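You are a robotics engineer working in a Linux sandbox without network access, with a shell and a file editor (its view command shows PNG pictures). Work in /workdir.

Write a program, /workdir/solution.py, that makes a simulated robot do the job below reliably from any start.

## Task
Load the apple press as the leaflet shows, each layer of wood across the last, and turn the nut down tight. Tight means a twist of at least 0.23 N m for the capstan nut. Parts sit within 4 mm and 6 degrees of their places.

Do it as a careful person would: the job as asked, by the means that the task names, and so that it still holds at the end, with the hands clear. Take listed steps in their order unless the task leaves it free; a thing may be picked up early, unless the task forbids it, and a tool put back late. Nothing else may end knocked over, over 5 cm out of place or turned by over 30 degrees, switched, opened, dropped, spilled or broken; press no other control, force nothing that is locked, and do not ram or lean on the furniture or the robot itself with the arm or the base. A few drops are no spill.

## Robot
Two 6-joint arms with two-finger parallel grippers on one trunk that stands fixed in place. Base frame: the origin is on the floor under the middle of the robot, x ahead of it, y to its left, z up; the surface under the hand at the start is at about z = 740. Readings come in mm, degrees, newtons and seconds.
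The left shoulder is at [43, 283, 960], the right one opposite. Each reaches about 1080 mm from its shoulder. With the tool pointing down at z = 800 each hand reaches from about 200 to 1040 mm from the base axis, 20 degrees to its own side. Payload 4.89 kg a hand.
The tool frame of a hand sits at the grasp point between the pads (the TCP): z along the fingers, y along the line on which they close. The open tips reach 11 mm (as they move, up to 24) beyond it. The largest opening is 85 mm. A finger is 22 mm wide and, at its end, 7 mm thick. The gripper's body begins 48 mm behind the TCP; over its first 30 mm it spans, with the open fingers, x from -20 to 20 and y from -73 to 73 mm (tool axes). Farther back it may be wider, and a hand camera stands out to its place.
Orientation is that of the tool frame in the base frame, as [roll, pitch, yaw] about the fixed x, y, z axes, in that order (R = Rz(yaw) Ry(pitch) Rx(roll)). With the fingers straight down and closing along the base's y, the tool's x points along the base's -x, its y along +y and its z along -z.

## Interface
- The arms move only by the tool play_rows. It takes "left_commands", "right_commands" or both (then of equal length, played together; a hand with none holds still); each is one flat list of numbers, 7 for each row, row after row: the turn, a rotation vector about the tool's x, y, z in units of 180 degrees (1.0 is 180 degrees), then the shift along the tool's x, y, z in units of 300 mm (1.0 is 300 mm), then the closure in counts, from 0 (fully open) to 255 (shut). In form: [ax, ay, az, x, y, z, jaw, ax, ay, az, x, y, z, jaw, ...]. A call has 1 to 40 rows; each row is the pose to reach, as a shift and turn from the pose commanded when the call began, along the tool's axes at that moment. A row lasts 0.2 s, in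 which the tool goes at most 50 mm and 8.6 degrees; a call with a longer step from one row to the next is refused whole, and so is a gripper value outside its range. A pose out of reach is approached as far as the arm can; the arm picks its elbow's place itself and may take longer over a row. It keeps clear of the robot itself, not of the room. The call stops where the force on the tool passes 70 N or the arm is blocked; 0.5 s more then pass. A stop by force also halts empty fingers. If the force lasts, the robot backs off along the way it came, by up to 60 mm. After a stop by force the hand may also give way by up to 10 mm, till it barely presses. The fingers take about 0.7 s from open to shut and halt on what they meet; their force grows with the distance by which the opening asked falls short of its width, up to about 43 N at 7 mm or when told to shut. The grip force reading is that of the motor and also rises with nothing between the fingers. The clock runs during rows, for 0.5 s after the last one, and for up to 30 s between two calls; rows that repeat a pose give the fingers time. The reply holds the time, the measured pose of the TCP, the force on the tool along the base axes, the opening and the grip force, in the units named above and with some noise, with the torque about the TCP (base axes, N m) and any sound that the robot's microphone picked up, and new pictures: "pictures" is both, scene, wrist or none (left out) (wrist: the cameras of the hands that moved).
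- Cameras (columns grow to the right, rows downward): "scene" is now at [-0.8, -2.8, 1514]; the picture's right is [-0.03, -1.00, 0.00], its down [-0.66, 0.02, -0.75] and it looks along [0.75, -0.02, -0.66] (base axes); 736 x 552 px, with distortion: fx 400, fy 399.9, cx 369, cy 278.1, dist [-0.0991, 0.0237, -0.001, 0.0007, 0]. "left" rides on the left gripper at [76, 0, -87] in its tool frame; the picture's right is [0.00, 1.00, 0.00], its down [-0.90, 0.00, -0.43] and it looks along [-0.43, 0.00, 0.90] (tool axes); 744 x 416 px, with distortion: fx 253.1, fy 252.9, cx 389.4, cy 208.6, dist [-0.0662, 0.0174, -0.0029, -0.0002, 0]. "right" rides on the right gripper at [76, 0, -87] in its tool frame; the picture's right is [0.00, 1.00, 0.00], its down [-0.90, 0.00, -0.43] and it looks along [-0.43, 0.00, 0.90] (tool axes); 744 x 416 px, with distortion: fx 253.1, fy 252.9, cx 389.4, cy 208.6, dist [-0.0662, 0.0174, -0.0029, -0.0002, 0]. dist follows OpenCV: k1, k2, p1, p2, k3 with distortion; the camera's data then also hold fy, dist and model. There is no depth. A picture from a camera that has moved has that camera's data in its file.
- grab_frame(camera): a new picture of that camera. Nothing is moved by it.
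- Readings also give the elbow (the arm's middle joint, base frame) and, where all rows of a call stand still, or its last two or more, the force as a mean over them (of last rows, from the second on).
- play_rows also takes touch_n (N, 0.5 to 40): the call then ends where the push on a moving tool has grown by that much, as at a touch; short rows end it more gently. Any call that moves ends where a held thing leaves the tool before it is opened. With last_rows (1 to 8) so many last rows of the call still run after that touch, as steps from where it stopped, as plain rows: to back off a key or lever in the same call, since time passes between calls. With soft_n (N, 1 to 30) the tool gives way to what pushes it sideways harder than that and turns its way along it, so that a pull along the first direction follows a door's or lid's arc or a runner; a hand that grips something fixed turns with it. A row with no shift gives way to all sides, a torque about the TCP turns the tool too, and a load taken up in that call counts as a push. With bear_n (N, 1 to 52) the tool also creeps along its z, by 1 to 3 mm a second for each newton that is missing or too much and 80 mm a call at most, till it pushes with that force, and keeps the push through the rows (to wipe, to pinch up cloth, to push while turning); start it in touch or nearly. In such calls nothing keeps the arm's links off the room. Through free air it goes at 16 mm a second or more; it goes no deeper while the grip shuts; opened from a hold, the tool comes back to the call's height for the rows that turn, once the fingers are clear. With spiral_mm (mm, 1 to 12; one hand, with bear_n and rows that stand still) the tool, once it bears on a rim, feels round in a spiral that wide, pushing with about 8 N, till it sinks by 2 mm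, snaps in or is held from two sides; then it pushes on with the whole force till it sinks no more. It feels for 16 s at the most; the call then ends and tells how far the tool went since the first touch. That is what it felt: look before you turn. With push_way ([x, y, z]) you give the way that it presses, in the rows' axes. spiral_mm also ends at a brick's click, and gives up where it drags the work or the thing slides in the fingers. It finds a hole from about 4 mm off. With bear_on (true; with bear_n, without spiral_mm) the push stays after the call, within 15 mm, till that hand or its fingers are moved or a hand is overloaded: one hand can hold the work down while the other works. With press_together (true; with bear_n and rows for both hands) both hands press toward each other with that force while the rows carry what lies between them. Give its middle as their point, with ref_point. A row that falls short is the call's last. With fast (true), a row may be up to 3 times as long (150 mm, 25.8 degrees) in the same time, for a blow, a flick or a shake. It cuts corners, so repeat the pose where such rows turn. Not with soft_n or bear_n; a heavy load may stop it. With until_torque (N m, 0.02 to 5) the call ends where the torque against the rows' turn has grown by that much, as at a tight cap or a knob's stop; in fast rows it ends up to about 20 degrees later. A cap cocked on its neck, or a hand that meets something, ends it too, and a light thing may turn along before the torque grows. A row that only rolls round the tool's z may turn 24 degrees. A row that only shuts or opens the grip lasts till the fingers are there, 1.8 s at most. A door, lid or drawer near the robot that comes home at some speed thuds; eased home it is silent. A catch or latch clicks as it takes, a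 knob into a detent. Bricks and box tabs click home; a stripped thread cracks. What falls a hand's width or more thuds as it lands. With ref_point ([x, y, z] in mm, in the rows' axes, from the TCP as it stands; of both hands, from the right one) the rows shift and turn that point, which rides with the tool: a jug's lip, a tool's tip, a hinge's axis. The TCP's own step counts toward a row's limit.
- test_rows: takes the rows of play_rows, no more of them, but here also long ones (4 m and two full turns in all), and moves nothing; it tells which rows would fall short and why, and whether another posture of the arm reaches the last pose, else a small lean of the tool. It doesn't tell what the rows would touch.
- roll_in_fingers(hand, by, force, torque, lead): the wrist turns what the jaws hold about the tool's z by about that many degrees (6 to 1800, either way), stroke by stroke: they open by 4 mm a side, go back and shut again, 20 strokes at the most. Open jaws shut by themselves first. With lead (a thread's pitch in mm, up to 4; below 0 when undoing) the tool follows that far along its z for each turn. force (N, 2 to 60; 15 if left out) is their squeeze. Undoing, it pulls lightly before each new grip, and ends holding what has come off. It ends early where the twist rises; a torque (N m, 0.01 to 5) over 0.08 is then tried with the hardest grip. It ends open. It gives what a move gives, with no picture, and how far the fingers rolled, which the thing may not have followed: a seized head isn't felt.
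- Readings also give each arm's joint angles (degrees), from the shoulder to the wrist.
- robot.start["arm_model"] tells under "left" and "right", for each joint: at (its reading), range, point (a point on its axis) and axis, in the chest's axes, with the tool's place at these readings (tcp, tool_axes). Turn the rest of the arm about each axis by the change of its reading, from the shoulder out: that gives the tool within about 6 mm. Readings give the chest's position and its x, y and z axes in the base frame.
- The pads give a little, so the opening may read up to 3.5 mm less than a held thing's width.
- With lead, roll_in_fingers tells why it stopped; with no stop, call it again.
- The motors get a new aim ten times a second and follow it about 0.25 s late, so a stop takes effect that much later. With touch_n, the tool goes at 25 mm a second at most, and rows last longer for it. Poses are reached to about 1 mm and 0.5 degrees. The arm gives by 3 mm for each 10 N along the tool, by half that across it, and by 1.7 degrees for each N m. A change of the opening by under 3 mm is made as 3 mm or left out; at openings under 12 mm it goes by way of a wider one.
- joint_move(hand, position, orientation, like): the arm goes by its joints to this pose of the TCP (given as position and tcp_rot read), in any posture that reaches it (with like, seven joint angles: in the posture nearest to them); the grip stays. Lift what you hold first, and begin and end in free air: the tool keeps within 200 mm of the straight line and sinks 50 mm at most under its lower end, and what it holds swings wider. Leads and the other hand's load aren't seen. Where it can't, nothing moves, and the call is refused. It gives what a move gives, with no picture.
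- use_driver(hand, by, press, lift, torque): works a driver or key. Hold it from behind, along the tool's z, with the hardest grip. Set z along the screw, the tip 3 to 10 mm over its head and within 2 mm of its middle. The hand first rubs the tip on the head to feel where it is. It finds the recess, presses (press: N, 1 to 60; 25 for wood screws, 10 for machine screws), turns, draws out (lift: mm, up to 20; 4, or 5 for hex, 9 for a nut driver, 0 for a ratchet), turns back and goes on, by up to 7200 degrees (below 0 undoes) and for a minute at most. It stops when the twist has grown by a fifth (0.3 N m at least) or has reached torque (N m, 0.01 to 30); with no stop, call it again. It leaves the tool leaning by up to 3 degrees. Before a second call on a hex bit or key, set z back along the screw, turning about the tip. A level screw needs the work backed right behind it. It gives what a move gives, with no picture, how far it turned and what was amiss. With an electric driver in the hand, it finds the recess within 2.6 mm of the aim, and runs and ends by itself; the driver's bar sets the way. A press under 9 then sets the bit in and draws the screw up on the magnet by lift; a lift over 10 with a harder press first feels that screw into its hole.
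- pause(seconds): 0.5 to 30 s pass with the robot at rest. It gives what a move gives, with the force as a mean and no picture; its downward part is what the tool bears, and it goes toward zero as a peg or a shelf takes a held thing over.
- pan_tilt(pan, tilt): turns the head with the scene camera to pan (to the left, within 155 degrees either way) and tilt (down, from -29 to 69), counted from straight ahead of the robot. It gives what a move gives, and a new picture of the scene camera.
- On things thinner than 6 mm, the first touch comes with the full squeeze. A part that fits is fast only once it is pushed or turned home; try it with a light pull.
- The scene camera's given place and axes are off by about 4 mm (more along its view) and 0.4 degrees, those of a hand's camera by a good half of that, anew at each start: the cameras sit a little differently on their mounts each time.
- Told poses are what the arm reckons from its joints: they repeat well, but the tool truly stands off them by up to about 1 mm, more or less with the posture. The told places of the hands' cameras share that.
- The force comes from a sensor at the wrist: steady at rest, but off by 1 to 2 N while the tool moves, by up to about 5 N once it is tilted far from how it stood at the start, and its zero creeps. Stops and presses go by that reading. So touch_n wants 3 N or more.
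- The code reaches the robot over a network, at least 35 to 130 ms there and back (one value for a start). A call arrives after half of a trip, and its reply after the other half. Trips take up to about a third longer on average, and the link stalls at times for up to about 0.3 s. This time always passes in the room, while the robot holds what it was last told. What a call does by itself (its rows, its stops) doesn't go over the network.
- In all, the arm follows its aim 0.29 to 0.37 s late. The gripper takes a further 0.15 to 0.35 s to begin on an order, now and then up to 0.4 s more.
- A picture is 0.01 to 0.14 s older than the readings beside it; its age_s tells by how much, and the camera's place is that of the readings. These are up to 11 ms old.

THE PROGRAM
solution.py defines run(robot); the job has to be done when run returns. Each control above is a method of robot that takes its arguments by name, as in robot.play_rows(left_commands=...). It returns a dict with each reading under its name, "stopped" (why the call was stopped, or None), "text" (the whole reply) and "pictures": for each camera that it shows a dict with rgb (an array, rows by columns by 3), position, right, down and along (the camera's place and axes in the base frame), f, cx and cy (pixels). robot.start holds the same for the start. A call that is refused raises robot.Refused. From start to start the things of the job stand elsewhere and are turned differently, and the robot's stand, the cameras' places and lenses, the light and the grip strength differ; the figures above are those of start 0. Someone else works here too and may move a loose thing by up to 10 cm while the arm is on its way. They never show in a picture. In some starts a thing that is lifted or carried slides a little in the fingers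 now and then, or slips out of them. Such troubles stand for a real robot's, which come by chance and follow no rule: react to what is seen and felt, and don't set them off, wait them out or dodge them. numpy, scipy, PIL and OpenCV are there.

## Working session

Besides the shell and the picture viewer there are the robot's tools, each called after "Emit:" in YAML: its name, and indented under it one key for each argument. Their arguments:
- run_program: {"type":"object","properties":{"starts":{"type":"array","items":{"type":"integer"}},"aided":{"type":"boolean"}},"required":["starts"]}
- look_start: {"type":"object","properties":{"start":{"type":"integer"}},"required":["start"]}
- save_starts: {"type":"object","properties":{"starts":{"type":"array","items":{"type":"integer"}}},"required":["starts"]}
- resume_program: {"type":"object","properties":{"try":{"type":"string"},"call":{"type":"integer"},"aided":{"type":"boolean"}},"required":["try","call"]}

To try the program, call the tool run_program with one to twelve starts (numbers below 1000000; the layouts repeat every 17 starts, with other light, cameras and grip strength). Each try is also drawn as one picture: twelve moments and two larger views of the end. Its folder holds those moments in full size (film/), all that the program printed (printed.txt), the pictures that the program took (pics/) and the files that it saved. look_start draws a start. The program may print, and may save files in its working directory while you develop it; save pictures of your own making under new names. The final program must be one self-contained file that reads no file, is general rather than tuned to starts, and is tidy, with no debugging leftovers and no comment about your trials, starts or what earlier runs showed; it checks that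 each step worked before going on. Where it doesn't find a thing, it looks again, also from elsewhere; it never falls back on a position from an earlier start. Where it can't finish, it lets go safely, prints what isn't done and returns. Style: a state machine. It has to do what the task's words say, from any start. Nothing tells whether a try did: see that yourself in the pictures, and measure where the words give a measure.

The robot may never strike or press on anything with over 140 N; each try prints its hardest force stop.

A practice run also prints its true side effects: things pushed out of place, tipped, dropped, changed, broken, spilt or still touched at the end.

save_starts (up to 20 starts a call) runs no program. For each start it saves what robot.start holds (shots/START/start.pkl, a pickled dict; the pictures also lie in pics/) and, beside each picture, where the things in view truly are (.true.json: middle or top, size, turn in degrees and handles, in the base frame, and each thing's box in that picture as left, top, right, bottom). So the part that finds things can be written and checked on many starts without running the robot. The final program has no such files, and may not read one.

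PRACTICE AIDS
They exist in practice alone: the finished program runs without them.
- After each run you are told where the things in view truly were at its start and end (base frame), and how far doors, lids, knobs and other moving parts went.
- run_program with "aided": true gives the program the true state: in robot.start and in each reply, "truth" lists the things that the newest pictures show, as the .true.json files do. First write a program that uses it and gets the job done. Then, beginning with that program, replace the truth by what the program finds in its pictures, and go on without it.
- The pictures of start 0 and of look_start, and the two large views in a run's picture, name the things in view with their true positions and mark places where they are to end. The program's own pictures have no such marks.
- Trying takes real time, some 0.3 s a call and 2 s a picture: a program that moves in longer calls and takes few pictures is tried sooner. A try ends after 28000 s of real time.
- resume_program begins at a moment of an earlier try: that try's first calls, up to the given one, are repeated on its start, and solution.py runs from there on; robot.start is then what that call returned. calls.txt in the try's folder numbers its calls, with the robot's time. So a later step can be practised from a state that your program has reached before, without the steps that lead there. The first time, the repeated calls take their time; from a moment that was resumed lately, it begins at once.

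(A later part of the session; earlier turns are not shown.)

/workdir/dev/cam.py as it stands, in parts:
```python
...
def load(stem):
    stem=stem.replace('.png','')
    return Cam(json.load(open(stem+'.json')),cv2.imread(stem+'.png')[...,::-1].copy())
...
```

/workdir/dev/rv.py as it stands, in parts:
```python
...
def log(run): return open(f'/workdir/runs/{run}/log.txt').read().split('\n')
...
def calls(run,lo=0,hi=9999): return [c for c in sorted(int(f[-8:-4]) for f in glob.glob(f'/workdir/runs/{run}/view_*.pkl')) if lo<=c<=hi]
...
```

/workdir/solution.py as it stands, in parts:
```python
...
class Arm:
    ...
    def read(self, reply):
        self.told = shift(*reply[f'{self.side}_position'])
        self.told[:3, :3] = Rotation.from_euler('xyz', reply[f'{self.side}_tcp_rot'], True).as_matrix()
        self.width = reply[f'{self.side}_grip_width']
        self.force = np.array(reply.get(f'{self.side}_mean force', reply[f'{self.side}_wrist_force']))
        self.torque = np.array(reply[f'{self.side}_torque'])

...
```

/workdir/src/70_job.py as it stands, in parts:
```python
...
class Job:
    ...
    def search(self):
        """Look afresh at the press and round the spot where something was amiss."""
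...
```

Emit:
resume_program:
  try: "020_start50"
  call: 84
  aided: true

```text
start 50: the program ran to its end; ended at 626 s after 213 calls; force stops 0; side effects: none; picture: runs/021_start50/film.png
truly, at the start (base frame, mm): apple press pan middle [809.0, -79.0, 840.0], turned -95.0 degrees; slatted cage middle [939.0, 302.0, 789.0], turned 166.0 degrees; pomace bag middle [703.0, 138.0, 766.0], turned -90.0 degrees; pomace bag middle [855.0, -440.0, 766.0], turned -90.0 degrees; half-moon board middle [674.0, 306.0, 763.0], turned -36.0 degrees; press block middle [801.0, -238.0, 761.0], turned -78.0 degrees; half-moon board middle [901.0, 103.0, 763.0], turned 170.0 degrees; press block middle [831.0, -323.0, 761.0], turned 66.0 degrees; cross beam middle [947.0, -281.0, 755.0], turned 85.0 degrees; iron washer middle [718.0, -406.0, 758.0], turned 74.0 degrees; capstan nut middle [680.0, -300.0, 765.0], turned -90.0 degrees; cage board middle [780.0, 210.0, 745.0], turned -90.0 degrees
truly, at the end (base frame, mm): apple press pan middle [809.0, -79.0, 840.0], turned -95.0 degrees; slatted cage middle [808.0, -77.0, 822.0], turned 134.0 degrees; pomace bag middle [809.0, -81.0, 796.0], turned -153.0 degrees; pomace bag middle [809.0, -80.0, 829.0], turned -36.0 degrees; half-moon board middle [842.0, -81.0, 859.0], turned -95.0 degrees; press block middle [811.0, -49.0, 883.0], turned -95.0 degrees; half-moon board middle [776.0, -75.0, 859.0], turned 85.0 degrees; press block middle [806.0, -108.0, 883.0], turned 84.0 degrees; cross beam middle [808.0, -79.0, 904.0], turned 85.0 degrees; iron washer middle [809.0, -78.0, 917.0], turned 78.0 degrees; capstan nut middle [809.0, -79.0, 948.0], turned -116.0 degrees
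The bag is in its place.
The cage is in its place.
carry: stopped in row 5 (left hand): the held thing left the tool; the commanded pose is now the measured one
The half-moon board is in its place.
The half-moon board is in its place.
The block is in its place.
The block is in its place.
The beam is in its place.
The washer is in its place.
The nut is in its place.
Not done: tightening the nut.
```

```bash
cd /workdir; echo none > dev/mode.txt; head -40 runs/021_start50/log.txt | grep -v -E "snapshot|has_gone" | cut -c1-200
```

```text
== CHOOSE at call 84
   push bag left cost 12.6 [887.8, -20.5, 847.6] -> [869.2, -30.9, 847.6] lean 26
== CENTRE at call 84
  #85 t190 play 16  r [400.7, -559.9, 1149.9] [-179.9, 0.2, 180.0] w85.3 F[0.2, 0.3, -0.1] T[-0.04, 0.04, -0.02]
  #86 t194 play 19  l [886.5, -19.1, 888.5] [-172.1, 24.6, 119.1] w0.0 F[-0.9, 0.9, -0.6] T[-0.14, -0.16, 0.07]
  #87 t196 play 3  l [886.6, -18.7, 888.8] [-172.2, 24.7, 119.1] w0.0 F[-0.97, 0.78, -0.52] T[-0.11, -0.18, 0.09]
  #88 t198 play 9 {'touch_n': 5.0} l [887.7, -20.2, 847.8] [-171.8, 25.1, 119.2] w0.0 F[-1.3, 0.5, 0.2] T[-0.02, -0.2, 0.1]
  #89 t201 play 11 {'touch_n': 12} l [869.4, -31.1, 848.6] [-171.9, 25.2, 119.3] w0.0 F[1.9, 1.5, 0.9] T[-0.08, -0.07, 0.06]
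  #90 t202 play 3  l [874.0, -28.2, 847.5] [-171.8, 25.1, 119.3] w0.0 F[-1.3, 0.5, -0.3] T[-0.05, -0.19, 0.08]
  #91 t205 play 10  l [874.1, -29.1, 976.1] [-171.9, 25.1, 119.2] w0.0 F[-0.9, 0.3, -0.9] T[-0.08, -0.14, 0.06]
== CHECK at call 91
  #92 t210 play 20  l [801.5, -25.9, 1016.0] [-176.7, -23.5, -87.9] w85.3 F[-0.8, 0.3, -0.3] T[-0.03, -0.13, 0.04]
  #93 t210 play 2  l [797.9, -24.8, 1018.3] [-179.6, -23.8, -80.3] w85.3 F[-0.3, 0.7, -0.4] T[-0.09, -0.08, 0.02]
  #94 t0 grab  {'camera': 'left'}
    fit[follow_press] pan n1 m0.77 moved [0.3, -1.0, -0.0] [807.4, -78.1, 740.0] yaw -0.0 tilt 0.0 | ERR [-1.6, 0.8, -0.0] dyaw 0.0 true tilt 0
    fit[measure] bag n1 m0.62 moved [0.7, -0.5, -0.6] [808.0, -78.6, 812.4] yaw 143.3 tilt 0.7 | ERR [-0.9, 1.3, -0.1] dyaw 0.0 true tilt 0
== CHOOSE at call 94
   plan cage left cost 7.3 place 2 grip at [-69.1, 20.3, 93.5] lean 0 askew 0 open 28
== APPROACH at call 94
  #95 t217 play 22  l [860.2, 238.3, 950.9] [-176.2, -3.7, 125.2] w85.3 F[-0.4, 0.0, 0.1] T[-0.02, -0.03, -0.03]
  #96 t219 play 8  l [880.4, 323.0, 930.9] [-175.5, 2.9, 76.9] w85.3 F[-0.7, 0.4, -0.1] T[-0.05, -0.08, -0.01]
  #97 t0 grab  {'camera': 'left'}
    fit[measure] cage n1 m0.74 moved [0.5, -1.2, -1.3] [935.5, 299.6, 746.3] yaw 2.6 tilt 5.4 | ERR [0.3, -1.1, -0.4] dyaw 0.0 true tilt 5
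== GRASP at call 97
  #98 t221 play 2  l [878.5, 321.4, 890.3] [-175.7, 2.8, 76.4] w27.5 F[-0.5, 0.2, -0.1] T[-0.04, -0.05, -0.02]
  #99 t222 play 3  l [878.5, 321.4, 890.3] [-175.7, 2.8, 76.4] w27.5 F[-0.64, 0.22, -0.04] T[-0.02, -0.05, -0.02]
  #100 t225 play 10 {'touch_n': 5.0} l [873.5, 319.2, 845.2] [-175.2, 3.0, 76.4] w27.5 F[-0.5, 0.4, 0.5] T[-0.05, -0.05, -0.02]
  #101 t227 play 3  l [873.7, 319.6, 845.2] [-175.2, 2.9, 76.6] w10.9 F[0.11, 1.46, 0.67] T[0.08, -0.04, 0.08]
  #102 t229 play 10 {'touch_n': 15} l [873.1, 319.9, 890.9] [-175.0, 2.7, 76.4] w10.9 F[-0.5, 0.5, -4.0] T[0.0, 0.17, -0.04]
== CARRY at call 102
  #103 t234 play 18  l [658.4, 37.4, 1061.0] [-179.9, 0.2, 44.0] w10.9 F[-0.5, 0.5, -3.7] T[0.12, 0.12, -0.02]
  #104 t0 grab  {'camera': 'left'}
    fit[measure_load] cage n1 m0.69 moved [-1.9, -0.7, -2.6] [705.7, -14.8, 965.0] yaw -30.8 tilt 1.8 | ERR [-0.2, -1.6, -0.5] dyaw 0.0 true tilt 2
    fit[measure_load] cage n1 m0.69 moved [-1.8, -0.8, -2.8] [705.9, -14.9, 964.8] yaw -30.8 tilt 1.7 | ERR [-0.1, -1.7, -0.7] dyaw 0.0 true tilt 2
    fit[measure_load] cage n1 m0.69 moved [-1.7, -1.0, -3.0] [706.1, -15.1, 964.6] yaw -30.8 tilt 1.5 | ERR [-0.0, -1.9, -1.0] dyaw 0.0 true tilt 2
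  #105 t235 play 2  l [658.7, 37.6, 1061.7] [-179.9, 0.2, 44.0] w10.9 F[-0.5, 0.4, -3.8] T[0.12, 0.12, -0.02]
  #106 t240 play 24 {'touch_n': 5.0} l [756.1, -25.7, 1061.7] [178.3, -0.2, 44.5] w10.9 F[-0.6, 0.1, -3.4] T[0.15, 0.11, 0.0]
  #107 t0 grab  {'camera': 'left'}
```

```bash
cd /workdir; export OMP_NUM_THREADS=1 OPENBLAS_NUM_THREADS=1; cat > w/t23.py <<'E'
import sys; sys.path.insert(0,'/workdir/dev')
from rv import *
import collections
D=collections.defaultdict(list)
for d in sorted(glob.glob('runs/0*')):
    run=d[5:]
    if not os.path.exists(d+'/log.txt'): continue
    L=log(run); n=0; part=None
    for i,l in enumerate(L):
        m=re.match(r'\s+#(\d+)',l)
        if m: n=int(m.group(1)); last=l
        m=re.match(r'\s+plan (\S+)',l)
        if m: part=m.group(1)
        if 'SETBACK' in l and ('left the tool' in l or 'TEST DROP' in l):
            pos=re.search(r' [lr] (\[.*?\])',last); pos=eval(pos.group(1)) if pos else [0,0,0]
            cs=calls(run,n+1)[:4]; T={}
            for c in cs:
                tr=pickle.load(open(f'{d}/view_{c:04d}.pkl','rb'))['truth'] or []
                for t in tr:
                    if part and part.split('-')[0] in t['name'] and not (t['name'].endswith('board') and 'half' not in t['name']): T[tuple(np.round(np.array(t['centre'])/8))]=t
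            if T:
                t=min(T.values(),key=lambda t:math.dist(t['centre'][:2],pos[:2]))
                D[part].append('%s%s h%d d%d z%d t%d'%('R' if 'left the' in l else 't',run[:3]+run[9:],pos[2]-740,math.dist(t['centre'][:2],pos[:2]),t['centre'][2]-740,t['tilt']))
for k,v in D.items(): print(k,len(v),' | '.join(v))
E
python3 w/t23.py
```

```text
bag 10 t01718 h192 d46 z26 t0 | t01718 h190 d62 z26 t0 | t01721 h212 d128 z39 t12 | t01721 h168 d31 z26 t0 | t01725 h213 d49 z47 t19 | t01725 h202 d55 z26 t0 | R01725 h165 d40 z26 t0 | t01732 h186 d84 z26 t0 | t01732 h191 d23 z26 t0 | R01941 h160 d42 z26 t0
cage 4 t01718 h225 d82 z52 t0 | t01721 h243 d79 z51 t7 | t01725 h228 d84 z52 t0 | t01732 h264 d164 z50 t6
half-moon 11 t01718 h208 d123 z21 t7 | t01718 h215 d97 z23 t0 | t01721 h191 d70 z23 t0 | t01721 h266 d162 z119 t0 | t01725 h171 d34 z21 t14 | t01725 h214 d98 z23 t0 | t01732 h229 d97 z23 t0 | t01732 h195 d64 z23 t0 | R02040 h165 d8 z23 t0 | R02040 h236 d23 z23 t0 | R02150 h165 d28 z23 t0
block 12 t01718 h171 d44 z21 t0 | t01718 h172 d42 z21 t0 | R01725 h77 d31 z21 t0 | t01725 h215 d79 z21 t0 | t01725 h184 d68 z21 t0 | t01732 h168 d23 z21 t0 | t01732 h192 d85 z21 t0 | R01732 h80 d34 z21 t0 | R01941 h78 d29 z21 t0 | R01941 h168 d44 z21 t0 | R01941 h161 d28 z21 t0 | R02049 h211 d32 z21 t0
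beam 7 t01718 h208 d29 z20 t0 | t01725 h167 d25 z20 t0 | t01732 h263 d353 z10 t0 | R01941 h160 d7 z20 t0 | R02047 h153 d9 z20 t0 | R02047 h194 d43 z20 t0 | R02047 h164 d16 z20 t0
washer 2 t01718 h167 d56 z13 t0 | R02049 h66 d0 z21 t0
nut 4 t01718 h250 d49 z15 t90 | t01732 h171 d184 z15 t180 | R01732 h91 d105 z15 t90 | R01937 h210 d9 z15 t90
```

```bash
cd /workdir; cat w/res_flip.py; grep -n -E "TEST DROP of nut|plan nut|== (SEARCH|SURVEY|CHOOSE)" runs/017_start32/log.txt | tail -12; head -12 runs/018_start32/log.txt | cut -c1-160; ls runs/017_start32/state* | tail -3; wc -l runs/017_start32/calls.txt
```

```text
def _from_log(robot, run, first, last, stacked):
    import re
    job = _S['job'] = Job(robot); L = open(f'/workdir/runs/{run}/log.txt').read().split('\n')
    m = eval([l for l in L if 'mounts' in l][0].split('mounts')[1])
    for arm, e in zip(job.arms, m): arm.error[:] = e
    things = []
    for l in L[first - 1:last]:
        m = re.match(r'   have (.*) m([\d.]+) (\[.*?\]) yaw ([-\d.]+) tilt ([\d.]+)', l)
        things.append(Thing(_SHAPES[m.group(1)], shift(*eval(m.group(3))) @ turn(Z, float(m.group(4))), float(m.group(2))))
    sc = job.scene; sc.pan, sc.spout = things[:2]
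    sc.stack = dict(zip(PLACES, things[2:2 + stacked]))
    sc.loose = things[2 + stacked:12]; sc.fixtures = things[12:]
    job.most_stacked = stacked
    return job
def _resume(robot):
    job = _from_log(robot, '017_start32', 1291, 1307, 9); _S['calls'] = 511
    job.arm = job.arms[1]
    NUT.edges = NUT.edges * (1, 1, -1, 1, 1, -1, 1) + (0, 0, 30, 0, 0, 0, 0)
    global MOST_STROKES; MOST_STROKES = 12
    job.state = State.CHOOSE; job.run()
1251:   plan nut right cost 4.5 place 9 grip at [4.8, 1.2, 30.4] lean 12 askew 0 open 47
1268:** SETBACK TEST DROP of nut at row 1
1273:== SEARCH at call 503
1308:== CHOOSE at call 511
1310:   plan nut right cost 4.2 place 9 grip at [4.9, -0.0, 30.4] lean 12 askew 0 open 47
1431:== SEARCH at call 571
1468:== CHOOSE at call 580
1470:   plan nut left cost 4.5 place None grip at [0.0, 27.7, 15.0] lean 90 askew 0 open 46
1491:== SEARCH at call 593
1528:== CHOOSE at call 601
1530:   plan nut left cost 5.0 place 9 grip at [-8.9, 0.0, 31.1] lean 22 askew 0 open 47
1580:== CHOOSE at call 621
== CHOOSE at call 511
   plan nut right cost 3.2 place 9 grip at [4.9, -0.0, 30.4] lean 12 askew 0 open 47
== APPROACH at call 511
  #512 t1032 play 16  r [516.2, -420.8, 854.0] [-180.0, 12.0, 140.1] w85.3 F[-0.9, -0.6, -0.3] T[0.12, -0.13, 0.05]
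  #513 t0 grab  {'camera': 'right'}
    fit[measure] nut n1 m0.53 moved [0.4, 0.7, 0.3] [532.4, -434.9, 741.1] yaw 139.8 tilt 1.7 | ERR [-1.6, -0.3, 1.1] dyaw 9.8 true tilt 180
    fit[measure] nut n1 m0.46 moved [1.0, -0.9, 0.1] [533.3, -435.7, 740.1] yaw 138.4 tilt 0.0 | ERR [-0.7, -0.7, 0.1] dyaw 8.4 true tilt 180
    fit[has_gone] nut n1 m0.50 moved [0.5, 0.6, 0.2] [532.5, -435.2, 741.0] yaw 139.7 tilt 1.1 | ERR [-1.5, -0.4, 1.0] dyaw 9.7 true tilt 180
    fit[measure] nut n1 m0.53 moved [0.5, 0.8, 0.4] [532.3, -434.6, 741.2] yaw 138.4 tilt 2.5 | ERR [-1.5, -0.2, 1.2] dyaw 8.4 true tilt 180
    fit[measure] nut n1 m0.51 moved [0.9, -0.6, 0.1] [533.2, -435.2, 740.1] yaw 138.4 tilt 0.0 | ERR [-0.8, -0.2, 0.1] dyaw 8.4 true tilt 180
== GRASP at call 513
  #514 t1034 play 2  r [524.1, -424.7, 815.4] [180.0, 12.1, 138.6] w47.2 F[-1.0, 0.0, 0.7] T[0.03, -0.13, 0.04]
runs/017_start32/state_0608_CARRY.pkl
runs/017_start32/state_0619_CHECK.pkl
runs/017_start32/state_0621_CHOOSE.pkl
625 runs/017_start32/calls.txt
```

```bash
cd /workdir; grep -v -E "NUT.edges|MOST_STROKES" w/res_flip.py > w/res_flip2.py; echo /workdir/w/res_flip2.py > dev/resume.txt; tail -4 w/res_flip2.py; cat dev/mode.txt
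```

```text
def _resume(robot):
    job = _from_log(robot, '017_start32', 1291, 1307, 9); _S['calls'] = 511
    job.arm = job.arms[1]
    job.state = State.CHOOSE; job.run()
none
```

Emit:
resume_program:
  try: "017_start32"
  call: 511
  aided: true

```text
start 32: the program ran to its end; ended at 1548 s after 216 calls; force stops 0; side effects: ap cake0 was dropped, not set down; ap moon0 was dropped, not set down; ap washer was dropped, not set down; picture: runs/022_start32/film.png
truly, at the start (base frame, mm): apple press pan middle [837.0, -22.0, 840.0], turned -86.0 degrees; slatted cage middle [984.0, 359.0, 789.0], turned -49.0 degrees; pomace bag middle [753.0, 188.0, 766.0], turned -90.0 degrees; pomace bag middle [894.0, -433.0, 766.0], turned -75.0 degrees; half-moon board middle [738.0, 332.0, 763.0], turned -90.0 degrees; press block middle [938.0, -228.0, 761.0], turned -95.0 degrees; half-moon board middle [933.0, 172.0, 763.0], turned -11.0 degrees; press block middle [906.0, -314.0, 761.0], turned 95.0 degrees; cross beam middle [801.0, -219.0, 760.0], turned 55.0 degrees; iron washer middle [763.0, -378.0, 761.0], turned 167.0 degrees; capstan nut middle [667.0, -380.0, 755.0], turned 131.0 degrees; cage board middle [830.0, 260.0, 745.0], turned -90.0 degrees; block board middle [850.0, -331.0, 749.0], turned -95.0 degrees
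truly, at the end (base frame, mm): apple press pan middle [837.0, -23.0, 840.0], turned -87.0 degrees; slatted cage middle [837.0, -22.0, 822.0], turned -87.0 degrees; pomace bag middle [838.0, -25.0, 829.0], turned -148.0 degrees; pomace bag middle [838.0, -24.0, 796.0], turned -88.0 degrees; half-moon board middle [805.0, -23.0, 859.0], turned 93.0 degrees; press block middle [835.0, 8.0, 883.0], turned -87.0 degrees; half-moon board middle [870.0, -20.0, 859.0], turned -86.0 degrees; press block middle [838.0, -52.0, 883.0], turned 93.0 degrees; cross beam middle [836.0, -22.0, 904.0], turned -87.0 degrees; iron washer middle [837.0, -22.0, 917.0], turned 110.0 degrees; capstan nut middle [837.0, -23.0, 936.0], turned 105.0 degrees
The nut is in its place.
The nut is tight, at 0.33 N m.
The press is loaded and tight.
```

```bash
cd /workdir; grep -E "^==|plan |SETBACK|have nut|fit\[measure\] nut" runs/022_start32/log.txt | cut -c1-170 | head -48; tail -12 runs/022_start32/log.txt | cut -c1-170
```

```text
== CHOOSE at call 511
   plan nut right cost 3.4 place 9 grip at [4.9, -0.0, 30.4] lean 12 askew 0 open 47
== APPROACH at call 511
    fit[measure] nut n1 m0.45 moved [1.2, 0.2, -0.9] [533.5, -435.9, 739.9] yaw 141.7 tilt 1.2 | ERR [-0.8, -0.8, -0.1] dyaw 11.7 true tilt 180
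    fit[measure] nut n1 m0.72 moved [1.9, -0.3, -1.9] [533.7, -436.2, 768.9] yaw -50.2 tilt 179.0 | ERR [-0.1, -1.3, -1.1] dyaw -0.2 true tilt 180
== CHOOSE at call 513
   plan nut right cost 13.6 place None grip at [-0.0, -0.0, -12.7] lean 180 askew 0 open 46
== APPROACH at call 513
    fit[measure] nut n1 m0.70 moved [-0.6, 0.5, 0.4] [533.2, -435.7, 769.3] yaw -50.0 tilt 179.4 | ERR [-0.7, -0.8, -0.7] dyaw 0.0 true tilt 180
    fit[measure] nut n1 m0.53 moved [-0.5, 0.3, -0.8] [533.3, -436.2, 738.2] yaw 130.2 tilt 0.8 | ERR [-0.6, -1.0, -1.8] dyaw 0.2 true tilt 180
    fit[measure] nut n2 m0.70 moved [-0.5, 0.3, 0.6] [533.3, -435.8, 769.5] yaw -50.2 tilt 179.3 | ERR [-0.5, -0.9, -0.5] dyaw -0.2 true tilt 180
    fit[measure] nut n2 m0.49 moved [0.1, -0.1, -0.9] [534.2, -436.6, 738.1] yaw 131.3 tilt 1.0 | ERR [-0.0, -1.4, -2.0] dyaw 1.3 true tilt 180
== GRASP at call 515
== SET_ASIDE at call 520
== SEARCH at call 526
   have nut m0.67 [729.4, 162.2, 765.8] yaw 120.2 tilt 92.4 | ERR [0.4, -0.2, 0.2] dyaw 0.2 true tilt 90
== CHOOSE at call 535
   plan nut left cost 4.7 place None grip at [0.0, 26.9, 15.0] lean 90 askew 0 open 46
== APPROACH at call 535
    fit[measure] nut n1 m0.65 moved [-0.0, 0.8, 2.1] [729.4, 163.1, 768.2] yaw 120.0 tilt 93.5 | ERR [0.4, 0.6, 2.3] dyaw 0.0 true tilt 90
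    fit[measure] nut n1 m0.44 moved [-0.3, 1.5, 3.5] [755.1, 178.7, 767.7] yaw -60.2 tilt 86.3 | ERR [0.1, 1.2, 3.7] dyaw -0.2 true tilt 90
== GRASP at call 537
== SET_ASIDE at call 542
== SEARCH at call 547
   have nut m0.73 [742.2, 169.0, 748.8] yaw 89.7 tilt 1.6 | ERR [1.6, 0.1, -1.2] dyaw -0.3 true tilt 0
== CHOOSE at call 555
   plan nut left cost 6.3 place 9 grip at [-4.9, 0.0, 30.4] lean 12 askew 0 open 47
== APPROACH at call 555
    fit[measure] nut n1 m0.73 moved [-0.1, -0.5, 0.1] [742.4, 168.8, 749.0] yaw 89.7 tilt 0.9 | ERR [1.6, -0.3, -1.0] dyaw -0.3 true tilt 0
    fit[measure] nut n1 m0.53 moved [-0.1, 3.2, -4.6] [743.0, 173.5, 774.2] yaw -91.6 tilt 175.3 | ERR [1.6, 3.4, -5.8] dyaw -1.6 true tilt 0
    fit[measure] nut n1 m0.73 moved [0.3, -0.7, -0.0] [742.7, 168.1, 750.0] yaw 89.8 tilt 0.0 | ERR [1.7, -0.9, -0.0] dyaw -0.2 true tilt 0
== GRASP at call 557
== CARRY at call 562
== LOWER at call 567
== RELEASE at call 571
== CHECK at call 573
    fit[measure] nut n1 m0.75 moved [-1.0, 1.5, 0.1] [837.4, -22.1, 933.1] yaw -26.7 tilt 0.3 | ERR [0.3, -1.1, 0.1] dyaw -0.7 true tilt 0
    fit[measure] nut n1 m0.56 moved [0.2, 1.6, -1.9] [839.6, -21.9, 961.0] yaw 151.2 tilt 175.7 | ERR [1.5, -1.0, -1.9] dyaw -2.8 true tilt 0
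== CHOOSE at call 575
== SCREW at call 575
== SCREW at call 586
== SCREW at call 596
== SCREW at call 606
== SCREW at call 616
== SCREW at call 626
== SCREW at call 636
== SCREW at call 647
== SCREW at call 657
    fit[<genexpr>] nut n1 m0.72 moved [-0.3, 0.1, 0.7] [834.8, -21.5, 920.8] yaw -74.8 tilt 0.4 | ERR [-2.3, 1.5, -0.2] dyaw 0.2 true tilt 0
    fit[<genexpr>] nut n1 m0.72 moved [-0.3, 0.1, 0.6] [834.8, -21.4, 920.7] yaw -74.5 tilt 0.4 | ERR [-2.3, 1.5, -0.3] dyaw 0.5 true tilt 0
    fit[<genexpr>] nut n1 m0.52 moved [-0.1, 0.1, 0.6] [835.0, -21.4, 920.7] yaw -53.9 tilt 0.4 | ERR [-2.1, 1.5, -0.3] dyaw 21.1 true tilt 0
    fit[review_stack] cage n1 m0.77 moved [-0.1, -0.4, 0.0] [834.7, -20.7, 780.1] yaw -21.3 tilt 0.2 | ERR [-2.2, 1.5, 0.6] dyaw 0.0 true tilt 0
    fit[review_stack] block n1 m0.63 moved [-0.5, 0.2, -0.1] [833.2, 9.7, 871.8] yaw -176.4 tilt 0.2 | ERR [-1.8, 1.7, -0.2] dyaw 0.6 true tilt 0
    fit[review_stack] nut n1 m0.72 moved [-0.4, 0.0, 0.2] [834.7, -21.5, 921.0] yaw -74.6 tilt 0.5 | ERR [-2.4, 1.5, 0.0] dyaw 0.4 true tilt 0
== FINISH at call 722
  #723 t1543 play 17  r [403.6, -559.7, 1151.3] [-179.8, 0.1, -179.6] w84.8 F[0.0, -0.3, -0.4] T[0.1, 0.05, -0.01]
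  #724 t1544 play 2  r [400.8, -559.5, 1150.7] [-179.7, 0.1, 180.0] w84.8 F[0.0, 0.6, 0.3] T[-0.03, 0.01, -0.01]
  #725 t1546 play 2  l [399.5, 560.2, 1149.8] [-179.8, 0.1, 179.9] w85.3 F[0.8, 0.7, -0.8] T[-0.12, 0.11, 0.02]
  #726 t1547 play 2  l [400.1, 559.6, 1149.1] [179.8, -0.3, -179.8] w85.3 F[0.5, 0.5, -0.7] T[-0.09, 0.06, 0.01]
  #727 t1548 play 2  r [400.9, -558.6, 1150.6] [179.8, 0.1, 180.0] w84.8 F[0.9, -0.9, -0.2] T[0.17, 0.14, -0.01]
```

```bash
cd /workdir; python3 dev/build.py; cat dev/build.py; python3 - <<'E'
import ast,re,collections
s=open('/workdir/solution.py').read(); t=ast.parse(s)
names=collections.Counter(re.findall(r'[A-Za-z_]\w*',s))
defs=set()
for n in ast.walk(t):
    if isinstance(n,(ast.FunctionDef,ast.ClassDef)): defs.add(n.name)
    if isinstance(n,ast.Name) and isinstance(n.ctx,ast.Store): defs.add(n.id)
    if isinstance(n,ast.Attribute) and isinstance(n.ctx,ast.Store): defs.add(n.attr)
    if isinstance(n,ast.arg): defs.add(n.arg)
    if isinstance(n,ast.alias): defs.add(n.asname or n.name)
print('once:',[d for d in defs if names[d]<2])
for f in ast.walk(t):
    if isinstance(f,ast.FunctionDef):
        st={n.id for n in ast.walk(f) if isinstance(n,ast.Name) and isinstance(n.ctx,ast.Store)}|{a.arg for a in f.args.args}
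        ld={n.id for n in ast.walk(f) if isinstance(n,ast.Name) and isinstance(n.ctx,ast.Load)}
        u=st-ld-{'_','self'}
        if u: print(f.name,u)
print(len(s.split('\n')))
E
for f in src/*.py; do awk -v f=$f 'length>100{print substr(f,5,2)":"NR":"length": "$0}' $f; done
```

```text
import glob, sys
text='\n\n'.join(open(f).read().rstrip('\n')+'\n' for f in sorted(glob.glob('/workdir/src/*.py')))
open('/workdir/dev/clean.py','w').write(text)
if 'debug' in sys.argv: text+=open('/workdir/dev/tracer.py').read()
open('/workdir/solution.py','w').write(text)
once: ['finish', 'inspect', 'survey', 'screw', '__post_init__', 'check', 'approach', 'set_aside', 'grasp', 'choose', 'tighten', 'recover']
1926
30:154:104:         steps = random.normal(size=(tries, len(spread))) * random.uniform(0.2, 1.2, (tries, 1)) * spread
30:191:107:         thing, total, pivot = Thing(thing.shape, pose, match, views), total + step, pivot + axes @ step[:3]
40:36:102:         """For each cell, how well the outline fits when moved there at its best yaw, and that yaw."""
40:41:102:         levels = [points[:, 2].mean()] if lying.toppled else lying.pose[2, 3] + np.array(shape.levels)
40:51:103:                 np.add.at(stencil, (at.real.astype(int), at.imag.astype(int)), ways[keep] * rotor ** 2)
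40:111:101:     """The thing, matched only by edges that no known thing accounts for; not at all if it floats."""
50:46:101:         self.base = np.add(robot.start['chest position'], robot.start['arm_model'][side]['point'][0])
50:58:103:         self.told[:3, :3] = Rotation.from_euler('xyz', reply[f'{self.side}_tcp_rot'], True).as_matrix()
50:60:102:         self.force = np.array(reply.get(f'{self.side}_mean force', reply[f'{self.side}_wrist_force']))
50:68:102:         """For each tool pose: how far the arm stretches, the wrist's roll, points along its links."""
50:72:102:         heading = np.arctan2(y, x) + self.sign * np.arcsin(np.minimum(WRIST_SIDE / np.hypot(x, y), 1))
60:28:102: def pinches(frame, width, cost, leans=(0,), gaps=(16, 8), rolls=(0, -8, 8, -15, 15), release=shift()):
60:31:101:         lift = 11 * math.sin(math.radians(abs(lean))) + width / 4 * math.sin(math.radians(abs(roll)))
60:34:103:                    cost + (lean / 20) ** 2 + 2 * (gap < gaps[0]) + 1.2 * abs(roll), abs(roll), release)
60:194:104:     points = np.vstack([thing.points, thing.points * (1, 1, 0) + (TABLE + 36) * Z])  # not under the pan
60:226:111:         cost = costs[a, k] + crowding(arms[a], [raised(push.start, z) for z in (0, 20, PUSH_HOVER)], 0, things)
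60:250:102:                 cost = 25 * grip.cost + 2 * strain + apart(arm.pose, nut.pose) / 5 - angles[count - 2]
60:282:103:     """An arm and a pose from which its camera sees the point, from another side than earlier views."""
60:292:114:     costs = np.array([common + arm.strain(poses) + np.linalg.norm(poses[:, :3, 3] - arm.pose[:3, 3], axis=1) / 400
60:293:101:                       + abs(arm.posture(poses)[1] - arm.posture(arm.pose)[1]) / 200 for arm in arms])
70:146:103:         fits = {view: fit(self.pan, [view], [*self.things, *hidden_by], (2, 2, 0.05, 0.02, 0.02, 0.02))
70:179:104:             near = thing not in covered and (spot is None or math.dist(thing.middle[:2], spot[:2]) < 60)
70:182:103:                 seen = judged(fit(thing, best_views(thing, views, 3), self.things, LYING), self.things)
70:183:103:                 self.loose += [seen] if is_real(seen) else [] if near or seen.match < 0.33 else [thing]
70:194:103:         """The thing as the views show it; lying level on the table or a slate if that fits as well."""
70:198:102:             overturned = fit(Thing(NUT, thing.pose @ NUT.rests[2]), views, others, (3, 3, 3, 4, 4, 6))
70:306:101:         """See where the held part sits: as it was, slid down between the pads, shifted, or swung."""
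70:316:105:             guess = Thing(best.shape, nudged(self.held.pose, np.r_[0, 0, 0, swing * level], pads[:3, 3]))
70:338:108:             if firm and np.isfinite(placing_cost(self.arm, raised(tool, 3), grip.width, self.scene.things)):
70:360:102:                 calibrate(arm.error, [view for view in views if view.error is arm.error], pan, spread)
70:428:107:         """Plan a push for a bag that lies level at its place, but off the middle. True if there is one."""
70:442:105:         plans = {(i, j): plan_transfer(self.arms, part, lookalikes(part.shape, scene.frame @ place.pose),
70:446:105:         i, j = min(costs, key=lambda pair: 1.01 * costs[pair] + costs.get((1 - pair[0], 1 - pair[1]), 0))
70:458:104:         scene, arm, thing, grip = self.scene, self.transfer.arm, self.transfer.thing, self.transfer.grip
70:468:109:         if judged(seen, others).match < thing.shape.least - 0.06 or math.dist(seen.middle, thing.middle) > 4:
70:471:106:             if self.attempts < 3 and apart(other.pose, thing.pose) < 260 and scene.has_gone(other, views):
70:557:102:             if seen.match > 0.45 and (thing.shape is BAG or scene.lies_at(seen, self.place, slack=0)):
70:652:103:         stopped = arm.play([nudged(start, np.r_[0, 0, -press - THREAD_PITCH * step / 360, 0, 0, -step],
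70:716:101:         left = [f'placing a {place.shape.name}' for place in PLACES if place not in self.scene.stack]
```

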